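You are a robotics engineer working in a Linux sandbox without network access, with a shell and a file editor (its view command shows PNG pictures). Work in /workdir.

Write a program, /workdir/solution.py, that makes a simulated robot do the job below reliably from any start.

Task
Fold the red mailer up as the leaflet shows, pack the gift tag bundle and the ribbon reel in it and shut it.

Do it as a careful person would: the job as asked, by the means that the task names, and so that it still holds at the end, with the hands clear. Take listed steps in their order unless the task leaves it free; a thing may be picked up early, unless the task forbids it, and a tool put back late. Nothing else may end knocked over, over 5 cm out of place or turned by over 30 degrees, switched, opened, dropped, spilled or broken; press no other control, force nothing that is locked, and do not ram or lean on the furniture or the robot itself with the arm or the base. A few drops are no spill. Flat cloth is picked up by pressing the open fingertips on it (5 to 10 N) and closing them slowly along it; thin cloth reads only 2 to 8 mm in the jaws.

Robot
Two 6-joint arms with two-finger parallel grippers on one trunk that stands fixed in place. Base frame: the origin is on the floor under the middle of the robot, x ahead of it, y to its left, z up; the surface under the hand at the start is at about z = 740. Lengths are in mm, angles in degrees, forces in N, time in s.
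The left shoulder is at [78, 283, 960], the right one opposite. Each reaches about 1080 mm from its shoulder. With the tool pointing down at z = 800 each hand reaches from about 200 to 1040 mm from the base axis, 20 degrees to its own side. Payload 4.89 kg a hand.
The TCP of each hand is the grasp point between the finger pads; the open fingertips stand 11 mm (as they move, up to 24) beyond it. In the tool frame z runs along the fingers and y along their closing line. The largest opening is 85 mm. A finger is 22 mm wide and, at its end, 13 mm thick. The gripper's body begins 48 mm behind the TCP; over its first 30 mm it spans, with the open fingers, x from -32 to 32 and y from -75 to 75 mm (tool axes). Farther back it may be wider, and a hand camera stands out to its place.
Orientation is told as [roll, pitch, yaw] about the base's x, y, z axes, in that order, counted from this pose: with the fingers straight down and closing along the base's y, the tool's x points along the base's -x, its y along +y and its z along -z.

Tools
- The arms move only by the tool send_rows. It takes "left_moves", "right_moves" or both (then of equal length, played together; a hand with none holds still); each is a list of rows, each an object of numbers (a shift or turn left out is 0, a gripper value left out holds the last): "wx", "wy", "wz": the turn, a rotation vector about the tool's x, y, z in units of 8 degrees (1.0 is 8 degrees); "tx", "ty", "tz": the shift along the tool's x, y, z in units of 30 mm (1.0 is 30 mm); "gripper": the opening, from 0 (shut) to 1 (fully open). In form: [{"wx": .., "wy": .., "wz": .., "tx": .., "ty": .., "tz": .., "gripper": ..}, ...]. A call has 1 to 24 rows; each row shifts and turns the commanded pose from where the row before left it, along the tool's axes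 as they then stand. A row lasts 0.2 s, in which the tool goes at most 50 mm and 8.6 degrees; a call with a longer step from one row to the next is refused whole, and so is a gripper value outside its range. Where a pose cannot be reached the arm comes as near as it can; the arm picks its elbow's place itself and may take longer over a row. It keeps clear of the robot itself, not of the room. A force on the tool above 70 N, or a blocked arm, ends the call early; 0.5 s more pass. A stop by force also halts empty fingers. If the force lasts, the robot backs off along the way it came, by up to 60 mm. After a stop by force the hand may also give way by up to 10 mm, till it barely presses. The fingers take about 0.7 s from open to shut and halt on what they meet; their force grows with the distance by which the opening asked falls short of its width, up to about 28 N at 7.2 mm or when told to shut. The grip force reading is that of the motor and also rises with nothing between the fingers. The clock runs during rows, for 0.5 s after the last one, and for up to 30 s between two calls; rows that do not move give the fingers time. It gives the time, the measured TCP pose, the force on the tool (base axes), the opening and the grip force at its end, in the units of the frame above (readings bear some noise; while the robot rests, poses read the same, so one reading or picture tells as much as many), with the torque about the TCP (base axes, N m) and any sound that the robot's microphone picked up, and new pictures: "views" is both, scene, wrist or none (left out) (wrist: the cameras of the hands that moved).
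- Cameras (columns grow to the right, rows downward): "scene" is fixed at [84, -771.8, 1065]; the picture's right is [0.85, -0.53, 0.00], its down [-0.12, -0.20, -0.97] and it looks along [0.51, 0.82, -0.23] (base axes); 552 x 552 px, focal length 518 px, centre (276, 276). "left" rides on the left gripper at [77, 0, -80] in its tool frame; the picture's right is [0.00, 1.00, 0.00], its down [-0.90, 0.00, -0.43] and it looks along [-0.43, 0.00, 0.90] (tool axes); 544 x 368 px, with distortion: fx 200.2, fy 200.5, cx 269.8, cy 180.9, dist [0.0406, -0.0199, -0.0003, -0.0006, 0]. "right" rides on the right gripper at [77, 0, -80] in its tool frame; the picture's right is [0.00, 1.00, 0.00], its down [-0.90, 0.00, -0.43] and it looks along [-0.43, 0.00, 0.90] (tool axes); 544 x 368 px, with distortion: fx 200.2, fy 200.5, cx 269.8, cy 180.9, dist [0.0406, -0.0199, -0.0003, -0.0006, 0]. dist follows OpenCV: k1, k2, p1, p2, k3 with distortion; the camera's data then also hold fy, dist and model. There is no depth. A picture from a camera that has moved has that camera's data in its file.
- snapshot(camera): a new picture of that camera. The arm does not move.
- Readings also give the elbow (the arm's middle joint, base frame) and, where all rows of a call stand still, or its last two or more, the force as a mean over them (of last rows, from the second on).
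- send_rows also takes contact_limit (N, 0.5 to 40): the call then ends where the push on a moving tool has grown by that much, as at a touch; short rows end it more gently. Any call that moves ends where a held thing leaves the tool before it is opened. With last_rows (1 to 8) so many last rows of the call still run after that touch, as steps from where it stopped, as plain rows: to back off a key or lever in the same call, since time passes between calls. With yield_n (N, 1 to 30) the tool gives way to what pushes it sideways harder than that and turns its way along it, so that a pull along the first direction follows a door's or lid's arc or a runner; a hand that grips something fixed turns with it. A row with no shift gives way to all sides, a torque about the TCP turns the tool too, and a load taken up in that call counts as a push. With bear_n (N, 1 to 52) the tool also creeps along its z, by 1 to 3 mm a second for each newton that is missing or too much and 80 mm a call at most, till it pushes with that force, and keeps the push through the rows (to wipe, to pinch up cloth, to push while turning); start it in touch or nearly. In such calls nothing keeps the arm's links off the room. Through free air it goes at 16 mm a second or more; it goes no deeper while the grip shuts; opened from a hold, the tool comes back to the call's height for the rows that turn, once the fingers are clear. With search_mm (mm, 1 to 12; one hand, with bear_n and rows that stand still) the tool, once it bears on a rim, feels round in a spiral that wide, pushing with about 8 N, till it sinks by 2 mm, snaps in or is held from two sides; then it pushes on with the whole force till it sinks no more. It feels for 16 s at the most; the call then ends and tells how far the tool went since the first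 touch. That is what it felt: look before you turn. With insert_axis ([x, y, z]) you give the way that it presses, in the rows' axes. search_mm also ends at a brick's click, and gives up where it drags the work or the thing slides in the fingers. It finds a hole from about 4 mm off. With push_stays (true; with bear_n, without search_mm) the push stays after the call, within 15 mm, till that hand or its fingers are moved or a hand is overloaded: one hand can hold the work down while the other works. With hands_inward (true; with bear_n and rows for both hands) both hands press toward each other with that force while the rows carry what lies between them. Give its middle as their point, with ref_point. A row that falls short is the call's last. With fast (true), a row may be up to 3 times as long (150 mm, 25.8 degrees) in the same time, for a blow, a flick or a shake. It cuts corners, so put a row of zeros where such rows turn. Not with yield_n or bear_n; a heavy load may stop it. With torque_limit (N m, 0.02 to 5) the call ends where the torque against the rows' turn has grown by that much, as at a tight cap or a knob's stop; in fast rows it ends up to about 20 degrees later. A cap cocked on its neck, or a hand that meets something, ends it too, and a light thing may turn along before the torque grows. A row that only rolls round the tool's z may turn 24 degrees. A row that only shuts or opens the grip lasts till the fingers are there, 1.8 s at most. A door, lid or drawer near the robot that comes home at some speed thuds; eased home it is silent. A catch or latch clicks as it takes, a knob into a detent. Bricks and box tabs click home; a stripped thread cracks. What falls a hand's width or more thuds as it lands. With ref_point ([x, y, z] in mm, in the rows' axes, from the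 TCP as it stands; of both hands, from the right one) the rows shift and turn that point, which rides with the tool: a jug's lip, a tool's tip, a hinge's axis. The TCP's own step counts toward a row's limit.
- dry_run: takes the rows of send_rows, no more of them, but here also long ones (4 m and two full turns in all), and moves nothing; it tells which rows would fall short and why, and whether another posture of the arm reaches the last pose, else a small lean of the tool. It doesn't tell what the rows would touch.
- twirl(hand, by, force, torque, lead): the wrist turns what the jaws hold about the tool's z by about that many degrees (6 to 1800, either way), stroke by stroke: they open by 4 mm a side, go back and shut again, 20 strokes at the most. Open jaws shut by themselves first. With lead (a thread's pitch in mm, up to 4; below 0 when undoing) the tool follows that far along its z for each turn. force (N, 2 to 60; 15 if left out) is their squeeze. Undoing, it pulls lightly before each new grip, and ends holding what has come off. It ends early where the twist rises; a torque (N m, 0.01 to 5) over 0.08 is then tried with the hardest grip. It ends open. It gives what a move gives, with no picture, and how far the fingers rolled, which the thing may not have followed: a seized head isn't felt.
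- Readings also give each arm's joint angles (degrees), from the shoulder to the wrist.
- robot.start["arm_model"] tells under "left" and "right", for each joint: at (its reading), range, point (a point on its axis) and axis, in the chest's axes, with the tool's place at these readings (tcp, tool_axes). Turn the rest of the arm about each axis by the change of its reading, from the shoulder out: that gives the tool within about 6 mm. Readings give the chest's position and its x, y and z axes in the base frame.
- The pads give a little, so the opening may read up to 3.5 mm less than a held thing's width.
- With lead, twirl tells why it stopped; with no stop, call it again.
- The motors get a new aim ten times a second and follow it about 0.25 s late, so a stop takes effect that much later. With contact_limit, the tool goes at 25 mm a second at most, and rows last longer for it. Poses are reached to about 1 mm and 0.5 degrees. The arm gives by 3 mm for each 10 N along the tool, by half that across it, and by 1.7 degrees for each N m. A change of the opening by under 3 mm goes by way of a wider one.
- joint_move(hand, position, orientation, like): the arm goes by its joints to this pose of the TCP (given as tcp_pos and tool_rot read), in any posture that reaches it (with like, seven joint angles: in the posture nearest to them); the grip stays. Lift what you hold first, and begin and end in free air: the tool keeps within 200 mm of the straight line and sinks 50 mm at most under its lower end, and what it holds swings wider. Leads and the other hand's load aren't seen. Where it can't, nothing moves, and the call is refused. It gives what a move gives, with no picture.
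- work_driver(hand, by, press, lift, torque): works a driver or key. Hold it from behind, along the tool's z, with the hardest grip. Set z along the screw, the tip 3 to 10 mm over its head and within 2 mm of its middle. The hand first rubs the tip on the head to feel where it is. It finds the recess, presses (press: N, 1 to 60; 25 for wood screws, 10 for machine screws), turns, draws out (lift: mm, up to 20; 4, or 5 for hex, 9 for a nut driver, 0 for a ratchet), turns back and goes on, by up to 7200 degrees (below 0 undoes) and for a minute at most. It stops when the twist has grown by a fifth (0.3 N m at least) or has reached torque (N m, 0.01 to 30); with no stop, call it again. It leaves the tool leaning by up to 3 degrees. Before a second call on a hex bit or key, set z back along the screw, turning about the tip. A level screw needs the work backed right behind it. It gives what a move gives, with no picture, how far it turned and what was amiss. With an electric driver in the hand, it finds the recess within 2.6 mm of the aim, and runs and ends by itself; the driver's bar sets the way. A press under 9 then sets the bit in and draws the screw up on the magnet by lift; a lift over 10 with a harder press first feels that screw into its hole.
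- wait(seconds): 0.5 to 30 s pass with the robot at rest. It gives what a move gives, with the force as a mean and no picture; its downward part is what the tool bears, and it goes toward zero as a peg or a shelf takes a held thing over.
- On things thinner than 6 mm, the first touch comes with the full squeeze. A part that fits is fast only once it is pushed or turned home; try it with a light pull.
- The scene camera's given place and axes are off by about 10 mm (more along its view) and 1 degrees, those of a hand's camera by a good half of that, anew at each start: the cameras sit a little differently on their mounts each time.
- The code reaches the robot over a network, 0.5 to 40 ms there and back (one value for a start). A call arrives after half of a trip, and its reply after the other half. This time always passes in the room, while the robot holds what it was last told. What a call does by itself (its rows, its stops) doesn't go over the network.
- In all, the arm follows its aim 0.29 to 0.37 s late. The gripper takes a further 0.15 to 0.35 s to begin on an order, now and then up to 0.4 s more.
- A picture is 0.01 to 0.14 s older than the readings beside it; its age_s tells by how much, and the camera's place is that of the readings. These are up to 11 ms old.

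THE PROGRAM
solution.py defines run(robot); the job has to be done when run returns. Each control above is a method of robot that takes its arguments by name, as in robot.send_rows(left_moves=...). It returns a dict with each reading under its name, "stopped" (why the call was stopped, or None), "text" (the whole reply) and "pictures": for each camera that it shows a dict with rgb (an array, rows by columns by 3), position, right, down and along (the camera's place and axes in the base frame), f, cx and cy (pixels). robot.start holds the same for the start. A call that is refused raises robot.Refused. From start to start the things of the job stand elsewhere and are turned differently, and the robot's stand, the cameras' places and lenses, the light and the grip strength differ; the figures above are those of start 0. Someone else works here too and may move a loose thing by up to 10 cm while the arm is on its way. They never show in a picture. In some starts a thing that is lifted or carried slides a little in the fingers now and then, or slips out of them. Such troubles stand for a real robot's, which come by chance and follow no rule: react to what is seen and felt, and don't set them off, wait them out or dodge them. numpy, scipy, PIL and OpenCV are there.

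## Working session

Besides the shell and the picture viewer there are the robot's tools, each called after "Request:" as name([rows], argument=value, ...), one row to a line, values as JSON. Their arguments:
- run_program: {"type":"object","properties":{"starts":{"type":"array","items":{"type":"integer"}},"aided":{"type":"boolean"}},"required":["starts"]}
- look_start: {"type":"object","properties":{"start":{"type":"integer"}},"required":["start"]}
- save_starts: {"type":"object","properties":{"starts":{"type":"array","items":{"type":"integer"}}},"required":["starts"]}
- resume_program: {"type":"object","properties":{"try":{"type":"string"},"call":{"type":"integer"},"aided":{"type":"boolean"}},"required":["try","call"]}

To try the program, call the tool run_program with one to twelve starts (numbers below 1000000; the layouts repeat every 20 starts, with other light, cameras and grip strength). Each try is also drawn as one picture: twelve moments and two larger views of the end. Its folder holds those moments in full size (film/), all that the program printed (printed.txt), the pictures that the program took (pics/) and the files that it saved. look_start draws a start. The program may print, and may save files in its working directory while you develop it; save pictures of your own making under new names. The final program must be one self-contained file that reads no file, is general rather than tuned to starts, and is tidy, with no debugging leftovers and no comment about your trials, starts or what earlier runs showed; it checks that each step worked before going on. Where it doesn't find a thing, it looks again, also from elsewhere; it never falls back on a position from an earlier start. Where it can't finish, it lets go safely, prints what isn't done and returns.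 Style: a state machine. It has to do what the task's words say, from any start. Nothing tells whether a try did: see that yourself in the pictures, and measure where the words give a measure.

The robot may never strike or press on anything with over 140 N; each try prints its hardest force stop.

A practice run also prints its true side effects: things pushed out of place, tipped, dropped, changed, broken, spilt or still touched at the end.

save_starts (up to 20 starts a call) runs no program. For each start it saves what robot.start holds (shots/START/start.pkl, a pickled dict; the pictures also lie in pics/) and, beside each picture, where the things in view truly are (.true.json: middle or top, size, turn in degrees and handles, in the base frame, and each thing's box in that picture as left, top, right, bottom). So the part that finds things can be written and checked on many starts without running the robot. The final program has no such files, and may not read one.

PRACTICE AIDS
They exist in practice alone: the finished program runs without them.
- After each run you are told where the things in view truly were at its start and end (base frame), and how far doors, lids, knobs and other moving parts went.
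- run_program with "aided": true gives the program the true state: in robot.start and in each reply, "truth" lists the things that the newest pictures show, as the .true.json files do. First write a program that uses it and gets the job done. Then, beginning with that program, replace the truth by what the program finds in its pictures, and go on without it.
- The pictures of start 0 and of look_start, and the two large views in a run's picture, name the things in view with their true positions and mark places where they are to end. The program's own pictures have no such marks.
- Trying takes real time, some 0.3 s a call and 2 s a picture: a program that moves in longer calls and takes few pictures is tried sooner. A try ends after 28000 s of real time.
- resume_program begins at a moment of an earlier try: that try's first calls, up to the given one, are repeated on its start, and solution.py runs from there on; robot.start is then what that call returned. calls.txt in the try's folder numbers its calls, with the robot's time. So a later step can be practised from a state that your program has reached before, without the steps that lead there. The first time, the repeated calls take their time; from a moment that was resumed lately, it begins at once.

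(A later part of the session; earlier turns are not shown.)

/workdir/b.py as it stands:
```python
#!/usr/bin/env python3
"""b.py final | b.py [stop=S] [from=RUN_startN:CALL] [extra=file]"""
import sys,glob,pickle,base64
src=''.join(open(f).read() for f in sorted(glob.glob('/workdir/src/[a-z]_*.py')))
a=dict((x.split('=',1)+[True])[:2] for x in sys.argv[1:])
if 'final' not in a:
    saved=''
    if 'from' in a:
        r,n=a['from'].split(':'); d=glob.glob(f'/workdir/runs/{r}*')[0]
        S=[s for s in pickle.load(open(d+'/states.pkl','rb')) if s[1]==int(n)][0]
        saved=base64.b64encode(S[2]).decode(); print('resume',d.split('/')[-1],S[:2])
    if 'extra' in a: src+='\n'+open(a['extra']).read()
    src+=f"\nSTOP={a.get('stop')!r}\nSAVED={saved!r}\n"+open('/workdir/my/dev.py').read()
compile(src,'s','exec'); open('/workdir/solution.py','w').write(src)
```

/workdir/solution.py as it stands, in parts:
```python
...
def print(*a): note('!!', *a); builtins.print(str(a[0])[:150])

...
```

```bash
cd /workdir && sed -n 431,852p src/d_job.py
```

```text
        """Brings the open fingers astride a panel and shuts them on it."""
        self.approach(hand, pose, back)
        self.shut_on_card(hand)

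    def shut_on_card(self, hand):
        self.arms.grip(hand, 0)
        if not 0.7 < self.arms.opening(hand) < 5:
            raise Trouble("the card is not between the fingers")

    def fold_front(self):
        m = self.mailer
        worker = "left" if sin(m["yaw"] - 90) > 0 else "right"
        holder = OTHER[worker]
        side = "right" if m.to_local(vec(60, -420 * SIDE[holder], TABLE_Z))[0] > 0 else "left"
        s, way = SIDE[side], heading(side, 45)
        self.travel({holder: self.at((35 * s, 42, 5), camera=way, lean=30, toward=way, offset=(PAD_X, 0)),
                     worker: pushing(self.crease(-20 * s, -WALL_Y, 0), -WALL - 5, 45)})
        self.arms.press(holder, 30)
        self.confirm()
        self.expect({"front": m["front"]})
        frame = self.crease(-20 * s, -WALL_Y, 0)
        self.raise_panel(worker, frame, WALL, m["front"], OVER_THE_TOP)
        self.expect({"front": 80})
        self.arms.wait(1 if self.snagged() else 12)
        self.arms.go({worker: [pushing(frame, 15, 38), pushing(frame, -25, 45)]}, step=15)
        if not self.snagged():
            self.inspect()

    def free_mailer(self):
        """Draws the mailer, with a steady pull, out from under the leaflet, which the other hand keeps in its place."""
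        arms, m, foot = self.arms, self.mailer.but({"front": 86}), self.table.snag(self.mailer)
        keeper = "left" if 2 * foot["y"] > m["y"] else "right"
        puller, way = OTHER[keeper], -foot.axes[:, 1]
        s = 1 if m.to_local(vec(60, -420 * SIDE[puller], TABLE_Z))[0] > 0 else -1
        stop = hand_pose(foot, (0, -2, 11), lean=20, toward=heading(keeper, 0), offset=(-PAD_X, 0))
        self.travel({keeper: [raised(stop, 35), stop]})
        self.expect({"front": self.mailer["front"]})
        self.pinch(puller, min((clasp(m, "front", (10 * s, -WALL_Y - 7), -90 + 20 * s, camera, 35) for camera in (1, -1)),
                               key=lambda pose: abs(twist(pose) - 180)))
        goal = arms.tip(puller) @ way + distance(self.freed(), self.mailer)
        self.mailer = self.freed()
        for _ in range(120):
            pull, left = -arms.force(puller) @ way, goal - arms.tip(puller) @ way
            if left < 1 or arms.opening(puller) > 25:
                break
            stride = np.clip(0.4 * (42 - pull), -2, 12)
            arms.go({puller: shifted(arms.aim[puller], stride * way)}, step=4, hold=2 if pull < 35 else 15)
        arms.sync(puller)
        arms.go({puller: arms.pose(puller)._replace(opening=0)}, step=4)
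        self.let_go(puller)
        views = self.overview()
        self.locate(views, self.doubted)
        self.map_table(views)

    def astray(self):
        m, spot = self.mailer, self.work_spot()
        return distance(m, spot) > 30 or m["x"] < spot["x"] - 18 or abs(wrap(m["yaw"] - FACING)) > 10

    def place(self):
        """Slides the mailer by its front wall to the work spot, where it faces the robot."""
        route = self.route()
        hand = "left" if self.mailer.to_world((0, -WALL_Y, 0))[1] > 0 else "right"
        camera = 1 if wrap(self.mailer["yaw"] - FACING) < 0 else -1
        path = [clasp(stage.but({"front": 86}), "front", (0, -WALL_Y - 24), -90, camera) for stage in route]
        self.stand_aside(OTHER[hand])
        self.pinch(hand, path[0]._replace(opening=40))
        self.arms.go({hand: path}, step=20, spin=5)
        self.mailer = route[-1]
        self.let_go(hand, 40)
        self.inspect()

    def raise_wing(self):
        """Raises the right wing a little, as a handle by which to lift the lid."""
        length = WING_EDGE_X - WING_X
        self.travel({"left": self.at((-10, 165, 5), camera=180, lean=15, toward=180, offset=(PAD_X, 0)),
                     "right": pushing(self.crease(WING_X, 168, 90), -length - 5, 45)})
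        self.arms.press("left", 30)
        self.confirm()
        angle = self.mailer["right wing"]
        self.expect({"right wing": 28})
        self.raise_panel("right", self.crease(WING_X, 168, 90), length, angle, ((-35, 18), (-45, 8), (-55, 8)))
        self.inspect()

    def behind_lid(self, x, radius, angle):
        """The right hand reaching in from the side, with the flat of its fingers on the outside of the lid."""
        point = (x, WALL_Y + radius * cos(angle), radius * sin(angle))
        return self.at(point, camera=180 + min(angle, 90), lean=57, toward=0, offset=(PAD_X, 0))

    def lift_lid(self):
        """Lifts the lid and the back wall by the wing, far enough for the fingers to get under them."""
        def by_wing(angle, radius=31, opening=0):
            mailer = self.mailer.but({"back": angle, "lid": 0, "right wing": 52})
            return clasp(mailer, "right wing", (WING_X + radius, 163), 22, -1, opening)

        self.travel({"right": by_wing(0, 75, 46)})
        self.confirm()
        self.arms.go({"right": by_wing(0, opening=46)}, step=15, hold=2)
        self.shut_on_card("right")
        self.expect({"back": 40, "right wing": 22})
        self.arms.go({"right": [by_wing(angle) for angle in (*range(0, 81, 5), 80, 80, *range(75, 39, -5))]})
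        self.arms.grip("right", 30)
        self.arms.go({"right": [by_wing(40, 75, 30), self.behind_lid(150, 105, 22)]})

    def fold_back(self):
        """Folds the back wall, with the lid on it, and then sets the front wall's crease harder."""
        self.travel({"left": self.at((-170, 0, 5), camera=180, lean=15, toward=180, opening=60, offset=(PAD_X, 0))})
        self.arms.press("left", 30)
        if self.mailer["back"] < 30:
            self.lift_lid()
        else:
            self.travel({"right": self.behind_lid(150, 105, 22)})
        self.expect({"back": 87, "lid": 2})
        path = [self.behind_lid(66, np.interp(angle, (60, 100), (105, 78)), angle) for angle in (*range(22, 140, 10), 146)]
        self.arms.go({"right": path}, step=12)
        self.arms.wait(25)
        path = [self.behind_lid(66, 78, angle) for angle in (125, 105, 85, 65)] + [self.behind_lid(160, 78, 65)]
        self.arms.go({"right": path}, step=20)
        self.expect({"front": 86})
        frame = self.crease(15, -WALL_Y, 0)
        self.travel({"right": pushing(frame, -35, 35)})
        self.arms.go({"right": [pushing(frame, y, z) for y, z in OVER_THE_TOP]}, step=10)
        self.arms.wait(20)
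        self.arms.go({"right": [pushing(frame, 15, 38), pushing(frame, -25, 45)]}, step=15)
        self.inspect()

    def hold_front(self, hand):
        """Takes the front wall near the hand's own end, which keeps both it and the mailer in place."""
        s = SIDE[hand]
        self.pinch(hand, clasp(self.mailer.but({"front": 86}), "front", (40 * s, -WALL_Y - 30), -90 + 28 * s, s, 35))

    def sweep(self, hand, behind, aside, ahead):
        """Folds an upright panel inward. `behind` gives the hand's pose behind it for each angle."""
        start = shifted(behind(0), self.mailer.axes @ vec(0, ahead, 0))
        self.travel({hand: [shifted(start, self.mailer.axes @ vec(aside * SIDE[hand], 0, 10)), start]})
        if self.arms.move({hand: [behind(angle) for angle in range(0, 161, 10)]}, step=10, contact_limit=10):
            self.arms.go({hand: shifted(self.arms.aim[hand], self.mailer.axes @ vec(15 * SIDE[hand], 0, 0))}, step=8)
            raise Trouble("the panel caught on something")
        self.arms.wait(6)
        path = [behind(angle) for angle in (140, 115, 90, 70)]
        self.arms.go({hand: [*path, backed(path[-1], 60)]}, step=20)

    def behind_ear(self, hand, end, angle):
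        """The shut fingers behind an ear that is folded by `angle`, leaning so that only their tips touch it."""
        def over(angles, values):
            return np.interp(angle, angles, values)

        radius, gap = 33 if end == "front" else over((40, 100), (33, 28)), 13.5
        x = SIDE[hand] * (EAR_X + radius * cos(angle) + gap * sin(angle))
        y = WALL_Y - radius * sin(angle) + gap * cos(angle)
        if end == "front":
            return self.at((x, -y, 31), lean=19, toward=heading(hand, -15))
        way = heading(hand, -min(angle, 90))
        return self.at((x, y, over((20, 60), (12, 19))), camera=way, lean=over((40, 100), (42, 26)), toward=way)

    def stands_in(self, ear):
        return ear in self.swept and self.mailer[ear] > 65

    def fold_ears(self, hand):
        self.hold_front(OTHER[hand])
        for end, aside, ahead in (("back", 40, 22), ("front", 0, -18)):
            ear = f"{hand} {end} ear"
            if not self.stands_in(ear):
                self.expect({ear: 45})
                self.sweep(hand, partial(self.behind_ear, hand, end), aside, ahead)
                self.expect({ear: 88})
                self.swept.add(ear)
        self.let_go(OTHER[hand])
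        self.expect({"front": 85, "back": 83})
        self.inspect()

    def crease_inner(self, hand):
        """Folds the inner wall right over onto the outer one, after which it stands about upright."""
        s, hinge = SIDE[hand], (TOP_X + INNER_X) / 2
        length, angle = EDGE_X - hinge, self.mailer[f"{hand} inner"]
        self.travel({hand: pushing(self.crease(s * hinge, -30, 90 * s), -length - 5, 45)})
        self.confirm()
        frame = self.crease(s * hinge, -30, 90 * s)
        self.expect({f"{hand} inner": 88})
        self.raise_panel(hand, frame, length, angle, (*OVER_THE_TOP[:3], (34, 19), *[(38, 7)] * 9))
        self.arms.go({hand: [pushing(frame, y, z) for y, z in ((15, 32), (-20, 45), (-30, 75))]}, step=20)

    def lift_outer(self, hand):
        """Lifts the outer wall by the inner one, far enough for a finger to get under it."""
        s = SIDE[hand]

        def by_inner(angle, opening=0):
            mailer = self.mailer.but({f"{hand} outer": angle, f"{hand} top": 5, f"{hand} inner": 90 - 0.45 * angle})
            return clasp(mailer, f"{hand} inner", (s * (INNER_X + 25), -12), heading(hand, 0), -s, opening)

        self.travel({hand: [backed(by_inner(0, 36), 50), by_inner(0, 36)]}, self.passage(hand))
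        self.shut_on_card(hand)
        self.expect({f"{hand} outer": 28, f"{hand} inner": 80})
        self.arms.go({hand: [by_inner(angle) for angle in (*range(5, 61, 5), *range(50, 24, -5))]})
        self.let_go(hand, 30, 45)

    def passage(self, hand):
        """How high a hand has to go on its way to its side wall: not at all if it is beside that already."""
        x, y, z = self.mailer.to_local(self.arms.tip(hand))
        return TABLE_Z if SIDE[hand] * x > SIDE_X and z < 100 else self.ceiling()

    def astride(self, hand, x, z, lean, opening):
        """The fingers across a side wall, with the tip of the outer pad at (`x`, `z`)."""
        s = SIDE[hand]
        return self.at((s * x, -4, z), lean=lean, toward=heading(hand, 0), opening=opening, offset=(0, -s * opening / 2))

    def turn_side_in(self, hand):
        """Raises the outer wall with the outer pad, then brings the inner wall down with the other finger."""
        self.travel({hand: [self.astride(hand, 175, z, 38, WIDEST) for z in (70, 10)]}, self.passage(hand))
        self.expect({f"{hand} {panel}": 90 for panel in ("outer", "top", "inner")})
        path = [self.astride(hand, SIDE_X + 48 * cos(a) + sin(a), 48 * sin(a) - cos(a), 38, WIDEST) for a in range(20, 91, 10)]
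        self.arms.go({hand: path}, step=10)
        self.arms.go({hand: [self.astride(hand, SIDE_X + 1, 48, 38, opening) for opening in (68, 51, 36)]}, step=4, hold=3)
        stages = (48, 20, 36), (48, 8, 36), (44, 0, 36), (36, 0, 32), (30, 0, 24), (27, 0, 17), (26, 0, 10)
        self.arms.go({hand: [self.astride(hand, SIDE_X + 1, *stage) for stage in stages]}, step=3, spin=5, hold=5)
        if self.arms.opening(hand) > 35:
            raise Trouble("the inner wall has not come down")

    def click_tab(self, hand):
        """Presses on the wall's top with the palm, between loose fingers; tells whether its tab clicked home."""
        arms = self.arms

        def along(y, z, lean):
            return self.at((EAR_X * SIDE[hand], y, z), lean=lean, toward=-90, opening=10)

        arms.sounds = ""
        arms.go({hand: [along(-4, 26, 0), along(32, 26, 45), along(32, 21, 45)]}, spin=5, hold=2)
        arms.grip(OTHER[hand], 35)
        arms.go({hand: arms.aim[hand]._replace(opening=5)}, hold=6)
        for _ in range(15):
            push = arms.force(hand)[2]
            if "click" in arms.sounds or push > 58:
                break
            arms.go({hand: raised(arms.aim[hand], -5 if push < 12 else -2.5)}, step=2.5, hold=3)
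        clicked, eased = "click" in arms.sounds, along(32, 20, 45)._replace(opening=5)
        arms.go({hand: eased}, step=5)
        arms.grip(hand, 26 if clicked else WIDEST)
        away = backed(arms.aim[hand], 70) if clicked else raised(arms.aim[hand], 90)
        arms.go({hand: away, OTHER[hand]: backed(arms.aim[OTHER[hand]], 50)})
        return clicked

    def roll_side(self, hand):
        """Rolls a side wall over its two ears and locks it."""
        stood = self.mailer[f"{hand} outer"] > 80
        self.hold_front(OTHER[hand])
        if self.mailer[f"{hand} outer"] < 18:
            if self.mailer[f"{hand} top"] + self.mailer[f"{hand} inner"] < 70:
                self.crease_inner(hand)
            self.lift_outer(hand)
        self.turn_side_in(hand)
        clicked = self.click_tab(hand)
        self.expect({"back": 83})
        self.inspect()
        if self.mailer[f"{hand} outer"] > 80 and (clicked or stood):
            self.locked.add(hand)
            self.mailer = self.mailer.but({f"{hand} {panel}": 90 for panel in ("outer", "top", "inner")})

    def on_outside(self, panel, y, angles):
        """Where the middle of a panel's outside is at `y` of the flat blank, with its creases at `angles`."""
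        R, t = self.mailer.but(angles).frames()[panel]
        return self.mailer.to_local(R @ vec(0, y, 0) + t)

    def behind_wing(self, hand, angle):
        """The shut fingers behind a wing that is folded by `angle`."""
        radius, gap = 32, 12.7
        shift = vec(SIDE[hand] * (WING_X + radius * cos(angle) + gap * sin(angle)), gap * cos(angle) - radius * sin(angle), 0)
        way = heading(hand, -min(angle, 90))
        return self.at(self.on_outside("lid", 170, {}) + shift, camera=way, lean=25, toward=way)

    def fold_wing(self, hand):
        holder = OTHER[hand]
        s = SIDE[holder]
        self.stand_aside(hand)
        self.pinch(holder, clasp(self.mailer, "lid", (38 * s, FLAP_Y - 12), 90 - 35 * s, s, 50), 70)
        self.expect({f"{hand} wing": 92})
        self.sweep(hand, partial(self.behind_wing, hand), 40, 15)
        self.let_go(holder, 40, 70)
        self.expect({"lid": self.mailer["lid"]})
        self.inspect()

    def hold_box(self):
        """Presses on the top of the left wall, clear of the lid's way."""
        if "left" not in self.arms.pressing:
            pose = self.at((-SIDE_X - CARD / 2, 0, 63), camera=180, lean=25, toward=180, opening=55, offset=(-6, 0))
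            self.approach("left", pose, 30)
            self.arms.press("left", 22)
            if self.mailer.to_local(self.arms.tip("left"))[2] < 45:
                raise Trouble("the box is not under the fingers")

    def crease_flap(self):
        """Creases the flap only a little past a right angle: the spring that is left in it keeps the lid shut."""
        def by_flap(lid, flap, opening=0):
            return clasp(self.mailer.but({"lid": lid, "flap": flap}), "flap", (0, FLAP_Y + 14), 90, -1, opening)

        self.hold_box()
        start, creased = (self.mailer["lid"], self.mailer["flap"]), (-28, 100)
        self.travel({"right": [backed(by_flap(*start, 50), 50), by_flap(*start, 50)]})
        self.expect({"lid": start[0], "flap": start[1]})
        self.shut_on_card("right")
        self.arms.go({"right": [by_flap(*angles) for angles in np.linspace(start, creased, 13)]}, spin=5)
        self.arms.wait(4)
        if self.arms.force("left")[2] < 8:
            raise Trouble("the box has slipped from under the fingers")
        self.expect({"lid": -13, "flap": 56})
        self.arms.go({"right": [by_flap(*angles) for angles in np.linspace(creased, (-15, 55), 6)]}, spin=5)
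        self.let_go("right", 30)

    def touching(self, panel, y, angles):
        """The hand upright, with the front edge of its fingertips on the outside of a panel."""
        return self.at(self.on_outside(panel, y, {"back": 89, **angles}) + (12, 0, 0), opening=24, offset=(PAD_X, 0))

    def lower_lid(self):
        self.hold_box()
        path = [self.touching("lid", FLAP_Y - 12, {"lid": angle}) for angle in (-42, *range(-10, 71, 10))]
        self.travel({"right": path[0]})
        self.expect({"back": 89, "lid": 40, "flap": self.mailer["flap"]})
        self.arms.go({"right": path}, step=12, hold=10)
        self.arms.go({"right": [*path[:3:-1], raised(path[3], 30)]}, step=15)
        self.confirm(["lid"])

    def tuck_flap(self):
        """With the open fingers across the flap's crease, bends the flap in with one and shuts the lid with the other."""
        def across(panel, y, lid, flap, lean):
            point = self.on_outside(panel, y, {"back": 89, "lid": lid, "flap": flap})
            return self.at(point, camera=0, lean=lean, toward=-90, opening=38, offset=(0, 19 if panel == "flap" else -19))

        self.hold_box()
        path = [across("flap", FLAP_Y + 35, lid, flap, 35)
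                for lid, flap in ((36, 56), (42, 72), (46, 86), (49, 100), (52, 110), (57, 113), (62, 111))]
        path += [across("lid", FLAP_Y - 28, lid, 90, lean) for lid, lean in ((66, 35), (72, 26), (79, 14), (87, 2))]
        self.travel({"right": raised(path[0], 25)})
        self.expect({"lid": 38, "flap": 60})
        self.arms.go({"right": path}, step=3, spin=3, hold=10)
        self.arms.go({"right": raised(path[-1], 110)}, step=15, hold=10)
        self.expect({"lid": 85, "flap": 92})
        self.confirm(["lid"])

    def press_lid(self):
        """Pushes the back wall upright, which brings the flap up to the front wall, and presses the lid down."""
        self.hold_box()
        behind, upright = (self.at((10, WALL_Y + gap, 46), opening=24, offset=(PAD_X, 0)) for gap in (22, 0))
        self.travel({"right": behind})
        self.expect({"back": 90, "lid": 90, "flap": 90})
        self.arms.move({"right": upright}, step=3, hold=3, contact_limit=7)
        above, on = (self.at((10, -25, z), opening=36) for z in (110, 62))
        self.arms.go({"right": [behind, raised(behind, 65), above]}, step=20)
        self.arms.go({"right": on}, step=6, hold=2)
        self.arms.feel("right", vec(0, 0, -7), limit=6)
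        self.arms.wait(20)
        self.arms.go({"right": above}, step=6, hold=2)
        self.arms.wait(5)
        self.lid_pressed = True
        self.inspect()


# ------------------------------------------------------------------------------------------------ the state machine
MOST_TRIES = 5


class Job(Folder):
    def next_state(self):
        """The first step, in the leaflet's order, that is still to do by what was last seen; None at the end."""
        m = self.mailer
        if not self.table:
            return "survey",
        for name, frame in self.items.items():
            if not frame:
                return "seek", name
            if len(self.locked) < 2 and self.in_the_way(name):
                return "clear_away", name
        if m["front"] < (72 if self.snagged() else 62):
            return "fold_front",
        if self.snagged():
            return "free_mailer",
        closing = m["back"] + m["lid"]
        if closing < 115 and m["flap"] < 42 and self.astray():
            return "place",
        if m["back"] < 65:
            return ("raise_wing" if m["back"] < 30 and m["right wing"] < 16 else "fold_back"),
        for hand in ("right", "left"):
            if hand not in self.locked and not all(self.stands_in(f"{hand} {end} ear") for end in ("back", "front")):
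                return "fold_ears", hand
        for hand in ("right", "left"):
            if hand not in self.locked:
                return "roll_side", hand
        for name in ITEMS:
            if name not in self.packed:
                return "pack", name
        for hand in ("right", "left"):
            if m[f"{hand} wing"] < 75:
                return "fold_wing", hand
        if closing < 115:
            return ("crease_flap" if m["flap"] < 42 else "lower_lid"),
        if closing < 150:
            return "tuck_flap",
        if closing < 171 or not self.lid_pressed:
            return "press_lid",
        return None

    def step(self, name, *arguments):
        getattr(self, name)(*arguments)

    def recover(self):
        self.withdraw()
        if self.table:
            self.look_around()
            self.inspect()


def run(robot):
    job, tries = Job(robot), Counter()
    state = job.next_state()
    while state and tries[state] < MOST_TRIES:
        tries[state] += 1
        try:
            job.step(*state)
            state = job.next_state()
        except (Trouble, robot.Refused) as trouble:
            print(f"{' '.join(state)}: {trouble}")
            state = ("recover",) if state != ("recover",) else state
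        tries[("recover",)] *= state == ("recover",)
    job.withdraw()
    print(f"Not done: {' '.join(job.next_state() or state)} and the steps after it." if state else "The mailer is packed and shut.")
```

```bash
cd /workdir && ./b.py final && wc solution.py && python3 - <<'E'
import ast,re
s=open('solution.py').read()
t=ast.parse(s)
names=set()
for n in ast.walk(t):
    if isinstance(n,(ast.FunctionDef,ast.ClassDef)): names.add(n.name)
for n in t.body:
    if isinstance(n,ast.Assign):
        for x in ast.walk(n.targets[0]):
            if isinstance(x,ast.Name): names.add(x.id)
    if isinstance(n,(ast.Import,ast.ImportFrom)):
        for a in n.names: names.add(a.asname or a.name)
for k in sorted(names):
    if len(re.findall(r'\b'+re.escape(k)+r'\b',s))<2: print('unused',k)
print(max(map(len,s.splitlines())))
E
for d in runs/061_*; do echo $d; grep -E "REEL|BUN" $d/log.txt | tail -1 | cut -c1-300; done; ls runs/061_start64
```

```text
 1522  8692 73787 solution.py
unused __getitem__
unused run
133
runs/061_start64
#312 729s tuck_flap R(2,-39,171.4)o38 BUN[532, 17, 750, -177, 0]
runs/061_start68
#353 815s press_lid R(8,64,45.8)o24 F(-0.3,-1.8,0.4) STOP:stopped in row 2 (left hand): the held thing left the tool; the commanded pose is now the measured one LBE=90 M[435, -1, 741, -95, 0] BUN[439, 13, 750, 175, 0] REEL[455, -44, 751, 148, 0]
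runs/061_start80
#366 882s tuck_flap R(-0,-40,63.4)o38 lid=84 flap=94 BUN[574, 10, 750, 179, 0] REEL[589, -42, 751, 60, 0]
runs/061_start85
#323 730s crease_flap R(1,103,145.6)o2 F(-0.1,-1.2,1.9) LT=86 lid=-29 flap=97 REEL[458, -30, 751, -147, 0]
runs/061_start87
#314 736s grip<let_go R(-0,92,162.6)o30 lid=-15 REEL[623, -36, 751, -170, 0]
runs/061_start91
#322 764s tuck_flap R(-2,-43,64.1)o38 lid=84 flap=94 M[415, -3, 741, -95, 0] BUN[421, 11, 750, -5, 0]
runs/061_start92
#304 714s crease_flap R(1,105,144.9)o2 F(3.0,-1.5,1.7) flap=97 lid=-31 M[426, 5, 742, -92, 1] BUN[435, 18, 751, -3, 1]
runs/061_start95
#369 853s ease_off<travel L(-89,1,65.3)o56 REEL[474, -37, 751, -152, 0]
calls.txt
film
film.png
log.pkl
log.txt
pics
printed.txt
solution.py
states.pkl
```

Request:
run_program(starts=[100,101,102,103,104,105,106,107,108,109,110,111])

```text
start 100: the program ran to its end; ended at 978 s after 405 calls; force stops 0; side effects: none; picture: runs/062_start100/film.png
truly, at the start (base frame, mm): red mailer middle [680.0, 227.0, 742.0], turned -99.0 degrees; gift tag bundle middle [520.0, 402.0, 748.0], turned 109.0 degrees; red mailer inside top [684.0, 227.0, 743.0], turned -99.0 degrees; ribbon reel middle [642.0, -355.0, 749.0], turned 62.0 degrees; red mailer left front ear middle [618.0, 339.0, 742.0], turned to -0.0 degrees (shut 90.0, open 0.0); red mailer front wall middle [602.0, 239.0, 741.0], turned to 0.0 degrees (shut 90.0, open 0.0); red mailer right inner wall middle [654.0, 59.0, 742.0], turned to -0.0 degrees (shut 90.0, open 0.0); red mailer left wall top middle [701.0, 366.0, 742.0], turned to -0.0 degrees (shut 90.0, open 0.0); red mailer left inner wall middle [706.0, 396.0, 742.0], turned to -0.0 degrees (shut 90.0, open 0.0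); red mailer left outer wall middle [696.0, 336.0, 742.0], turned to -0.0 degrees (shut 90.0, open 0.0); red mailer right wall top middle [659.0, 89.0, 742.0], turned to -0.0 degrees (shut 90.0, open 0.0); red mailer right front ear middle [588.0, 140.0, 741.0], turned to 0.1 degrees (shut 90.0, open 0.0); red mailer right outer wall middle [663.0, 119.0, 742.0], turned to -0.0 degrees (shut 90.0, open 0.0); red mailer right back ear middle [742.0, 116.0, 742.0], turned to -0.0 degrees (shut 90.0, open 0.0)
truly, at the end (base frame, mm): red mailer right wall top middle [573.0, -81.0, 798.0], turned to 87.0 degrees (shut 90.0, open 0.0); red mailer left wall top middle [576.0, 76.0, 798.0], turned to 86.8 degrees (shut 90.0, open 0.0); red mailer right lid wing middle [573.0, -74.0, 775.0], turned to 94.1 degrees (shut 90.0, open 0.0); red mailer right outer wall middle [573.0, -84.0, 770.0], turned to 89.5 degrees (shut 90.0, open 0.0); red mailer right inner wall middle [573.0, -79.0, 770.0], turned to 92.3 degrees (shut 90.0, open 0.0); red mailer lid middle [575.0, -3.0, 796.0], turned to 91.0 degrees (shut 90.0, open 0.0); red mailer left lid wing middle [576.0, 68.0, 775.0], turned to 96.0 degrees (shut 90.0, open 0.0); red mailer left outer wall middle [577.0, 78.0, 770.0], turned to 89.5 degrees (shut 90.0, open 0.0); red mailer left inner wall middle [576.0, 73.0, 771.0], turned to 92.5 degrees (shut 90.0, open 0.0); red mailer left front ear middle [546.0, 77.0, 769.0], turned to 89.5 degrees (shut 90.0, open 0.0); red mailer back wall middle [625.0, -4.0, 770.0], turned to 91.3 degrees (shut 90.0, open 0.0); red mailer tuck flap middle [525.0, -2.0, 769.0], turned to 88.5 degrees (shut 90.0, open 0.0); red mailer front wall middle [522.0, -2.0, 769.0], turned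 to 86.0 degrees (shut 90.0, open 0.0); mailer leaflet middle [989.0, 41.0, 873.0], turned -100.0 degrees
truly, parts that move: red mailer left front ear turns from 90 (shut) to 0 (open) degrees: -0 at the start, -15.9 to 158 on the way, 89.5 at the end; red mailer front wall turns from 90 (shut) to 0 (open) degrees: 0 at the start, -0.1 to 145.5 on the way, 86 at the end; red mailer right inner wall turns from 90 (shut) to 0 (open) degrees: -0 at the start, -0 to 156 on the way, 92.3 at the end; red mailer left wall top turns from 90 (shut) to 0 (open) degrees: -0 at the start, -1 to 88.4 on the way, 86.8 at the end; red mailer left inner wall turns from 90 (shut) to 0 (open) degrees: -0 at the start, -0 to 156 on the way, 92.5 at the end; red mailer left outer wall turns from 90 (shut) to 0 (open) degrees: -0 at the start, -0.5 to 90.5 on the way, 89.5 at the end; red mailer right wall top turns from 90 (shut) to 0 (open) degrees: -0 at the start, -0 to 89.3 on the way, 87 at the end; red mailer right front ear turns from 90 (shut) to 0 (open) degrees: 0.1 at the start, -15.9 to 157.1 on the way, 89.4 at the end
The mailer is packed and shut.

start 101: the program ran to its end; ended at 829 s after 352 calls; force stops 0; side effects: none; picture: runs/062_start101/film.png
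truly, at the start (base frame, mm): red mailer middle [554.0, -49.0, 741.0], turned -155.0 degrees; gift tag bundle middle [646.0, 222.0, 748.0], turned -140.0 degrees; red mailer inside top [556.0, -52.0, 742.0], turned -155.0 degrees; ribbon reel middle [445.0, -247.0, 749.0], turned -36.0 degrees; red mailer right lid wing middle [536.0, -232.0, 741.0], turned to 0.0 degrees (shut 90.0, open 0.0); red mailer lid middle [621.0, -192.0, 741.0], turned to -0.0 degrees (shut 90.0, open 0.0); red mailer right back ear middle [496.0, -161.0, 741.0], turned to 0.0 degrees (shut 90.0, open 0.0); red mailer tuck flap middle [652.0, -260.0, 741.0], turned to -0.0 degrees (shut 90.0, open 0.0); red mailer back wall middle [588.0, -121.0, 741.0], turned to -0.0 degrees (shut 90.0, open 0.0); red mailer right outer wall middle [455.0, -94.0, 741.0], turned to -0.0 degrees (shut 90.0, open 0.0); red mailer left lid wing middle [706.0, -154.0, 741.0], turned to 0.0 degrees (shut 90.0, open 0.0); red mailer right wall top middle [427.0, -107.0, 741.0], turned to -0.0 degrees (shut 90.0, open 0.0); red mailer right inner wall middle [400.0, -120.0, 741.0], turned to -0.0 degrees (shut 90.0, open 0.0); red mailer left back ear middle [678.0, -77.0, 741.0], turned to 0.0 degrees (shut 90.0, open 0.0); red mailer left front ear middle [613.0, 64.0, 741.0], turned to -0.0 degrees (shut 90.0, open 0.0); red mailer right front ear middle [430.0, -20.0, 741.0], turned to -0.0 degrees (shut 90.0, open 0.0)
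truly, at the end (base frame, mm): red mailer right wall top middle [447.0, -78.0, 798.0], turned to 86.9 degrees (shut 90.0, open 0.0); red mailer left wall top middle [448.0, 80.0, 798.0], turned to 87.0 degrees (shut 90.0, open 0.0); red mailer right lid wing middle [446.0, -70.0, 775.0], turned to 94.0 degrees (shut 90.0, open 0.0); red mailer right outer wall middle [447.0, -80.0, 770.0], turned to 89.5 degrees (shut 90.0, open 0.0); red mailer right inner wall middle [447.0, -75.0, 770.0], turned to 92.4 degrees (shut 90.0, open 0.0); red mailer right front ear middle [416.0, -77.0, 769.0], turned to 89.4 degrees (shut 90.0, open 0.0); red mailer lid middle [447.0, 1.0, 796.0], turned to 91.0 degrees (shut 90.0, open 0.0); red mailer left lid wing middle [448.0, 72.0, 775.0], turned to 94.6 degrees (shut 90.0, open 0.0); red mailer left outer wall middle [448.0, 82.0, 770.0], turned to 89.5 degrees (shut 90.0, open 0.0); red mailer left inner wall middle [448.0, 77.0, 770.0], turned to 92.3 degrees (shut 90.0, open 0.0); red mailer left front ear middle [418.0, 80.0, 769.0], turned to 89.5 degrees (shut 90.0, open 0.0); red mailer back wall middle [498.0, 0.0, 770.0], turned to 91.3 degrees (shut 90.0, open 0.0); red mailer tuck flap middle [398.0, 2.0, 769.0], turned to 88.5 degrees (shut 90.0, open 0.0); red mailer front wall middle [395.0, 2.0, 769.0], turned to 86.0 degrees (shut 90.0, open 0.0); mailer leaflet middle [868.0, 30.0, 873.0], turned -75.0 degrees
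truly, parts that move: red mailer right lid wing turns from 90 (shut) to 0 (open) degrees: 0 at the start, 0 to 159.8 on the way, 94 at the end; red mailer lid turns from 90 (shut) to 0 (open) degrees: -0 at the start, -29.7 to 91 on the way, 91 at the end; red mailer right back ear turns from 90 (shut) to 0 (open) degrees: 0 at the start, -14.9 to 151.6 on the way, 89.5 at the end; red mailer tuck flap turns from 90 (shut) to 0 (open) degrees: -0 at the start, -0 to 99.8 on the way, 88.5 at the end; red mailer back wall turns from 90 (shut) to 0 (open) degrees: -0 at the start, -0.1 to 107.4 on the way, 91.3 at the end; red mailer right outer wall turns from 90 (shut) to 0 (open) degrees: -0 at the start, -0.5 to 90.5 on the way, 89.5 at the end; red mailer left lid wing turns from 90 (shut) to 0 (open) degrees: 0 at the start, 0 to 161.1 on the way, 94.6 at the end; red mailer right wall top turns from 90 (shut) to 0 (open) degrees: -0 at the start, -0.1 to 89.5 on the way, 86.9 at the end
The mailer is packed and shut.

start 102: the program ran to its end; ended at 795 s after 338 calls; force stops 0; side effects: none; picture: runs/062_start102/film.png
truly, at the start (base frame, mm): red mailer middle [540.0, -125.0, 741.0], turned -148.0 degrees; gift tag bundle middle [591.0, 203.0, 748.0], turned 147.0 degrees; red mailer inside top [542.0, -129.0, 742.0], turned -148.0 degrees; ribbon reel middle [465.0, -332.0, 749.0], turned 82.0 degrees; red mailer tuck flap middle [663.0, -323.0, 741.0], turned to -0.0 degrees (shut 90.0, open 0.0); red mailer lid middle [624.0, -259.0, 741.0], turned to -0.0 degrees (shut 90.0, open 0.0); red mailer left front ear middle [584.0, -6.0, 741.0], turned to -0.0 degrees (shut 90.0, open 0.0); red mailer right lid wing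 middle [545.0, -310.0, 741.0], turned to 0.0 degrees (shut 90.0, open 0.0); red mailer left inner wall middle [685.0, -35.0, 741.0], turned to -0.0 degrees (shut 90.0, open 0.0); red mailer left lid wing middle [704.0, -211.0, 741.0], turned to 0.0 degrees (shut 90.0, open 0.0); red mailer left wall top middle [659.0, -51.0, 741.0], turned to -0.0 degrees (shut 90.0, open 0.0); red mailer back wall middle [582.0, -193.0, 741.0], turned to -0.0 degrees (shut 90.0, open 0.0); red mailer right back ear middle [496.0, -245.0, 741.0], turned to 0.0 degrees (shut 90.0, open 0.0); red mailer left outer wall middle [633.0, -67.0, 741.0], turned to -0.0 degrees (shut 90.0, open 0.0); red mailer left back ear middle [667.0, -138.0, 741.0], turned to 0.0 degrees (shut 90.0, open 0.0); red mailer front wall middle [498.0, -58.0, 741.0], turned to 0.0 degrees (shut 90.0, open 0.0)
truly, at the end (base frame, mm): red mailer right wall top middle [530.0, -77.0, 798.0], turned to 84.7 degrees (shut 90.0, open 0.0); red mailer left wall top middle [523.0, 80.0, 798.0], turned to 86.3 degrees (shut 90.0, open 0.0); red mailer right lid wing middle [529.0, -69.0, 775.0], turned to 96.7 degrees (shut 90.0, open 0.0); red mailer right outer wall middle [530.0, -80.0, 770.0], turned to 89.5 degrees (shut 90.0, open 0.0); red mailer right inner wall middle [530.0, -74.0, 771.0], turned to 94.5 degrees (shut 90.0, open 0.0); red mailer lid middle [526.0, 1.0, 796.0], turned to 91.3 degrees (shut 90.0, open 0.0); red mailer left lid wing middle [523.0, 71.0, 775.0], turned to 97.5 degrees (shut 90.0, open 0.0); red mailer left outer wall middle [523.0, 82.0, 770.0], turned to 89.5 degrees (shut 90.0, open 0.0); red mailer left inner wall middle [523.0, 77.0, 771.0], turned to 93.0 degrees (shut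 90.0, open 0.0); red mailer back wall middle [577.0, 4.0, 770.0], turned to 91.1 degrees (shut 90.0, open 0.0); red mailer left front ear middle [492.0, 78.0, 769.0], turned to 89.7 degrees (shut 90.0, open 0.0); red mailer tuck flap middle [477.0, -1.0, 768.0], turned to 88.2 degrees (shut 90.0, open 0.0); red mailer front wall middle [473.0, -1.0, 769.0], turned to 85.7 degrees (shut 90.0, open 0.0); mailer leaflet middle [944.0, -68.0, 873.0], turned -80.0 degrees
truly, parts that move: red mailer tuck flap turns from 90 (shut) to 0 (open) degrees: -0 at the start, -0.4 to 100 on the way, 88.2 at the end; red mailer lid turns from 90 (shut) to 0 (open) degrees: -0 at the start, -30.7 to 91.3 on the way, 91.3 at the end; red mailer left front ear turns from 90 (shut) to 0 (open) degrees: -0 at the start, -14.3 to 158.5 on the way, 89.7 at the end; red mailer right lid wing turns from 90 (shut) to 0 (open) degrees: 0 at the start, 0 to 164.5 on the way, 96.7 at the end; red mailer left inner wall turns from 90 (shut) to 0 (open) degrees: -0 at the start, -0 to 155.8 on the way, 93 at the end; red mailer left lid wing turns from 90 (shut) to 0 (open) degrees: 0 at the start, 0 to 165.5 on the way, 97.5 at the end; red mailer left wall top turns from 90 (shut) to 0 (open) degrees: -0 at the start, -1.1 to 87.9 on the way, 86.3 at the end; red mailer back wall turns from 90 (shut) to 0 (open) degrees: -0 at the start, -0.1 to 106.4 on the way, 91.1 at the end
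The mailer is packed and shut.

start 103: the program ran to its end; ended at 822 s after 344 calls; force stops 0; side effects: none; picture: runs/062_start103/film.png
truly, at the start (base frame, mm): red mailer middle [682.0, -58.0, 741.0], turned -132.0 degrees; gift tag bundle middle [642.0, 183.0, 748.0], turned -122.0 degrees; red mailer inside top [685.0, -61.0, 742.0], turned -132.0 degrees; ribbon reel middle [649.0, -303.0, 749.0], turned -177.0 degrees; red mailer left front ear middle [692.0, 68.0, 741.0], turned to -0.0 degrees (shut 90.0, open 0.0); red mailer right inner wall middle [568.0, -185.0, 741.0], turned to -0.0 degrees (shut 90.0, open 0.0); red mailer front wall middle [624.0, -6.0, 741.0], turned to 0.0 degrees (shut 90.0, open 0.0); red mailer right back ear middle [673.0, -185.0, 741.0], turned to 0.0 degrees (shut 90.0, open 0.0); red mailer right wall top middle [588.0, -163.0, 741.0], turned to -0.0 degrees (shut 90.0, open 0.0); red mailer right lid wing middle [738.0, -235.0, 741.0], turned to 0.0 degrees (shut 90.0, open 0.0); red mailer right outer wall middle [609.0, -140.0, 741.0], turned to -0.0 degrees (shut 90.0, open 0.0); red mailer left wall top middle [776.0, 46.0, 741.0], turned to -0.0 degrees (shut 90.0, open 0.0); red mailer left outer wall middle [756.0, 23.0, 741.0], turned to -0.0 degrees (shut 90.0, open 0.0); red mailer left inner wall middle [796.0, 68.0, 741.0], turned to -0.0 degrees (shut 90.0, open 0.0); red mailer right front ear middle [557.0, -81.0, 741.0], turned to -0.0 degrees (shut 90.0, open 0.0); red mailer back wall middle [741.0, -112.0, 741.0], turned to -0.0 degrees (shut 90.0, open 0.0)
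truly, at the end (base frame, mm): red mailer right wall top middle [574.0, -70.0, 798.0], turned to 85.8 degrees (shut 90.0, open 0.0); red mailer left wall top middle [578.0, 87.0, 798.0], turned to 86.8 degrees (shut 90.0, open 0.0); red mailer right lid wing middle [574.0, -63.0, 775.0], turned to 92.8 degrees (shut 90.0, open 0.0); red mailer right outer wall middle [574.0, -73.0, 770.0], turned to 89.5 degrees (shut 90.0, open 0.0); red mailer right inner wall middle [574.0, -68.0, 771.0], turned to 93.4 degrees (shut 90.0, open 0.0); red mailer right front ear middle [543.0, -70.0, 769.0], turned to 89.4 degrees (shut 90.0, open 0.0); red mailer lid middle [576.0, 8.0, 796.0], turned to 91.0 degrees (shut 90.0, open 0.0); red mailer left lid wing middle [577.0, 79.0, 775.0], turned to 93.9 degrees (shut 90.0, open 0.0); red mailer left outer wall middle [578.0, 89.0, 770.0], turned to 89.5 degrees (shut 90.0, open 0.0); red mailer left inner wall middle [577.0, 84.0, 771.0], turned to 92.5 degrees (shut 90.0, open 0.0); red mailer left front ear middle [547.0, 88.0, 769.0], turned to 89.5 degrees (shut 90.0, open 0.0); red mailer back wall middle [626.0, 7.0, 770.0], turned to 91.3 degrees (shut 90.0, open 0.0); red mailer tuck flap middle [526.0, 9.0, 769.0], turned to 88.5 degrees (shut 90.0, open 0.0); red mailer front wall middle [523.0, 9.0, 769.0], turned to 85.6 degrees (shut 90.0, open 0.0); mailer leaflet middle [1030.0, -46.0, 873.0], turned -90.0 degrees
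truly, parts that move: red mailer left front ear turns from 90 (shut) to 0 (open) degrees: -0 at the start, -13 to 158.6 on the way, 89.5 at the end; red mailer right inner wall turns from 90 (shut) to 0 (open) degrees: -0 at the start, -0 to 155.9 on the way, 93.4 at the end; red mailer front wall turns from 90 (shut) to 0 (open) degrees: 0 at the start, 0 to 144.9 on the way, 85.6 at the end; red mailer right back ear turns from 90 (shut) to 0 (open) degrees: 0 at the start, -13.4 to 153.4 on the way, 89.5 at the end; red mailer right wall top turns from 90 (shut) to 0 (open) degrees: -0 at the start, -0 to 88.1 on the way, 85.8 at the end; red mailer right lid wing turns from 90 (shut) to 0 (open) degrees: 0 at the start, 0 to 161.7 on the way, 92.8 at the end; red mailer right outer wall turns from 90 (shut) to 0 (open) degrees: -0 at the start, -0 to 90.4 on the way, 89.5 at the end; red mailer left wall top turns from 90 (shut) to 0 (open) degrees: -0 at the start, -1.1 to 88.5 on the way, 86.8 at the end
The mailer is packed and shut.

start 104: the program ran to its end; ended at 801 s after 331 calls; force stops 0; side effects: none; picture: runs/062_start104/film.png
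truly, at the start (base frame, mm): red mailer middle [585.0, 80.0, 741.0], turned -175.0 degrees; gift tag bundle middle [512.0, 331.0, 748.0], turned 113.0 degrees; red mailer inside top [585.0, 76.0, 742.0], turned -175.0 degrees; ribbon reel middle [665.0, -334.0, 749.0], turned -73.0 degrees; red mailer tuck flap middle [606.0, -152.0, 741.0], turned to -0.0 degrees (shut 90.0, open 0.0); red mailer left lid wing middle [692.0, -70.0, 741.0], turned to 0.0 degrees (shut 90.0, open 0.0); red mailer lid middle [599.0, -77.0, 741.0], turned to -0.0 degrees (shut 90.0, open 0.0); red mailer right lid wing middle [506.0, -86.0, 741.0], turned to 0.0 degrees (shut 90.0, open 0.0); red mailer left back ear middle [692.0, 12.0, 741.0], turned to 0.0 degrees (shut 90.0, open 0.0); red mailer back wall middle [592.0, 1.0, 741.0], turned to -0.0 degrees (shut 90.0, open 0.0); red mailer front wall middle [578.0, 159.0, 741.0], turned to 0.0 degrees (shut 90.0, open 0.0); red mailer right front ear middle [478.0, 149.0, 741.0], turned to -0.0 degrees (shut 90.0, open 0.0); red mailer left front ear middle [678.0, 167.0, 741.0], turned to -0.0 degrees (shut 90.0, open 0.0); red mailer right back ear middle [491.0, -6.0, 741.0], turned to 0.0 degrees (shut 90.0, open 0.0); snow card middle [658.0, -640.0, 796.0], turned -90.0 degrees; mountain card middle [706.0, -640.0, 796.0], turned -90.0 degrees
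truly, at the end (base frame, mm): red mailer right wall top middle [541.0, -72.0, 798.0], turned to 86.1 degrees (shut 90.0, open 0.0); red mailer left wall top middle [543.0, 86.0, 798.0], turned to 86.3 degrees (shut 90.0, open 0.0); red mailer right lid wing middle [541.0, -64.0, 775.0], turned to 93.7 degrees (shut 90.0, open 0.0); red mailer right outer wall middle [541.0, -74.0, 770.0], turned to 89.5 degrees (shut 90.0, open 0.0); red mailer right inner wall middle [541.0, -69.0, 771.0], turned to 93.2 degrees (shut 90.0, open 0.0); red mailer lid middle [542.0, 7.0, 796.0], turned to 91.0 degrees (shut 90.0, open 0.0); red mailer left lid wing middle [542.0, 79.0, 775.0], turned to 91.5 degrees (shut 90.0, open 0.0); red mailer left outer wall middle [543.0, 88.0, 770.0], turned to 89.5 degrees (shut 90.0, open 0.0); red mailer left inner wall middle [543.0, 83.0, 771.0], turned to 92.9 degrees (shut 90.0, open 0.0); red mailer left front ear middle [512.0, 86.0, 769.0], turned to 89.5 degrees (shut 90.0, open 0.0); red mailer back wall middle [592.0, 7.0, 770.0], turned to 91.3 degrees (shut 90.0, open 0.0); red mailer tuck flap middle [492.0, 8.0, 769.0], turned to 88.5 degrees (shut 90.0, open 0.0); red mailer front wall middle [489.0, 8.0, 769.0], turned to 86.2 degrees (shut 90.0, open 0.0); mailer leaflet middle [963.0, 84.0, 873.0], turned -86.0 degrees
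truly, parts that move: red mailer tuck flap turns from 90 (shut) to 0 (open) degrees: -0 at the start, -0 to 101.6 on the way, 88.5 at the end; red mailer left lid wing turns from 90 (shut) to 0 (open) degrees: 0 at the start, 0 to 155.7 on the way, 91.5 at the end; red mailer lid turns from 90 (shut) to 0 (open) degrees: -0 at the start, -33.1 to 91 on the way, 91 at the end; red mailer right lid wing turns from 90 (shut) to 0 (open) degrees: 0 at the start, 0 to 159.3 on the way, 93.7 at the end; red mailer left back ear turns from 90 (shut) to 0 (open) degrees: 0 at the start, -18.1 to 145.1 on the way, 89.5 at the end; red mailer back wall turns from 90 (shut) to 0 (open) degrees: -0 at the start, -0.1 to 106.6 on the way, 91.3 at the end; red mailer front wall turns from 90 (shut) to 0 (open) degrees: 0 at the start, 0 to 146.9 on the way, 86.2 at the end; red mailer right front ear turns from 90 (shut) to 0 (open) degrees: -0 at the start, -17 to 157.2 on the way, 89.4 at the end
The mailer is packed and shut.

start 105: the program ran to its end; ended at 856 s after 374 calls; force stops 0; side effects: none; picture: runs/062_start105/film.png
truly, at the start (base frame, mm): red mailer middle [516.0, -96.0, 741.0], turned -88.0 degrees; gift tag bundle middle [454.0, 215.0, 748.0], turned -24.0 degrees; red mailer inside top [520.0, -96.0, 742.0], turned -88.0 degrees; ribbon reel middle [391.0, -355.0, 749.0], turned 78.0 degrees; red mailer right inner wall middle [523.0, -267.0, 741.0], turned to 0.0 degrees (shut 90.0, open 0.0); red mailer right wall top middle [521.0, -236.0, 741.0], turned to 0.0 degrees (shut 90.0, open 0.0); red mailer left inner wall middle [509.0, 74.0, 741.0], turned to 0.3 degrees (shut 90.0, open 0.0); red mailer left wall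 top middle [510.0, 44.0, 741.0], turned to 0.2 degrees (shut 90.0, open 0.0); red mailer right back ear middle [598.0, -194.0, 741.0], turned to 0.4 degrees (shut 90.0, open 0.0); red mailer left back ear middle [589.0, 7.0, 742.0], turned to -0.0 degrees (shut 90.0, open 0.0); red mailer left outer wall middle [511.0, 13.0, 741.0], turned to -0.6 degrees (shut 90.0, open 0.0); red mailer right outer wall middle [520.0, -206.0, 741.0], turned to 0.3 degrees (shut 90.0, open 0.0); red mailer right lid wing middle [678.0, -183.0, 742.0], turned to -0.0 degrees (shut 90.0, open 0.0); backing card middle [654.0, -690.0, 796.0], turned -90.0 degrees; mountain card middle [606.0, -690.0, 796.0], turned -90.0 degrees; snow card middle [558.0, -690.0, 796.0], turned -90.0 degrees
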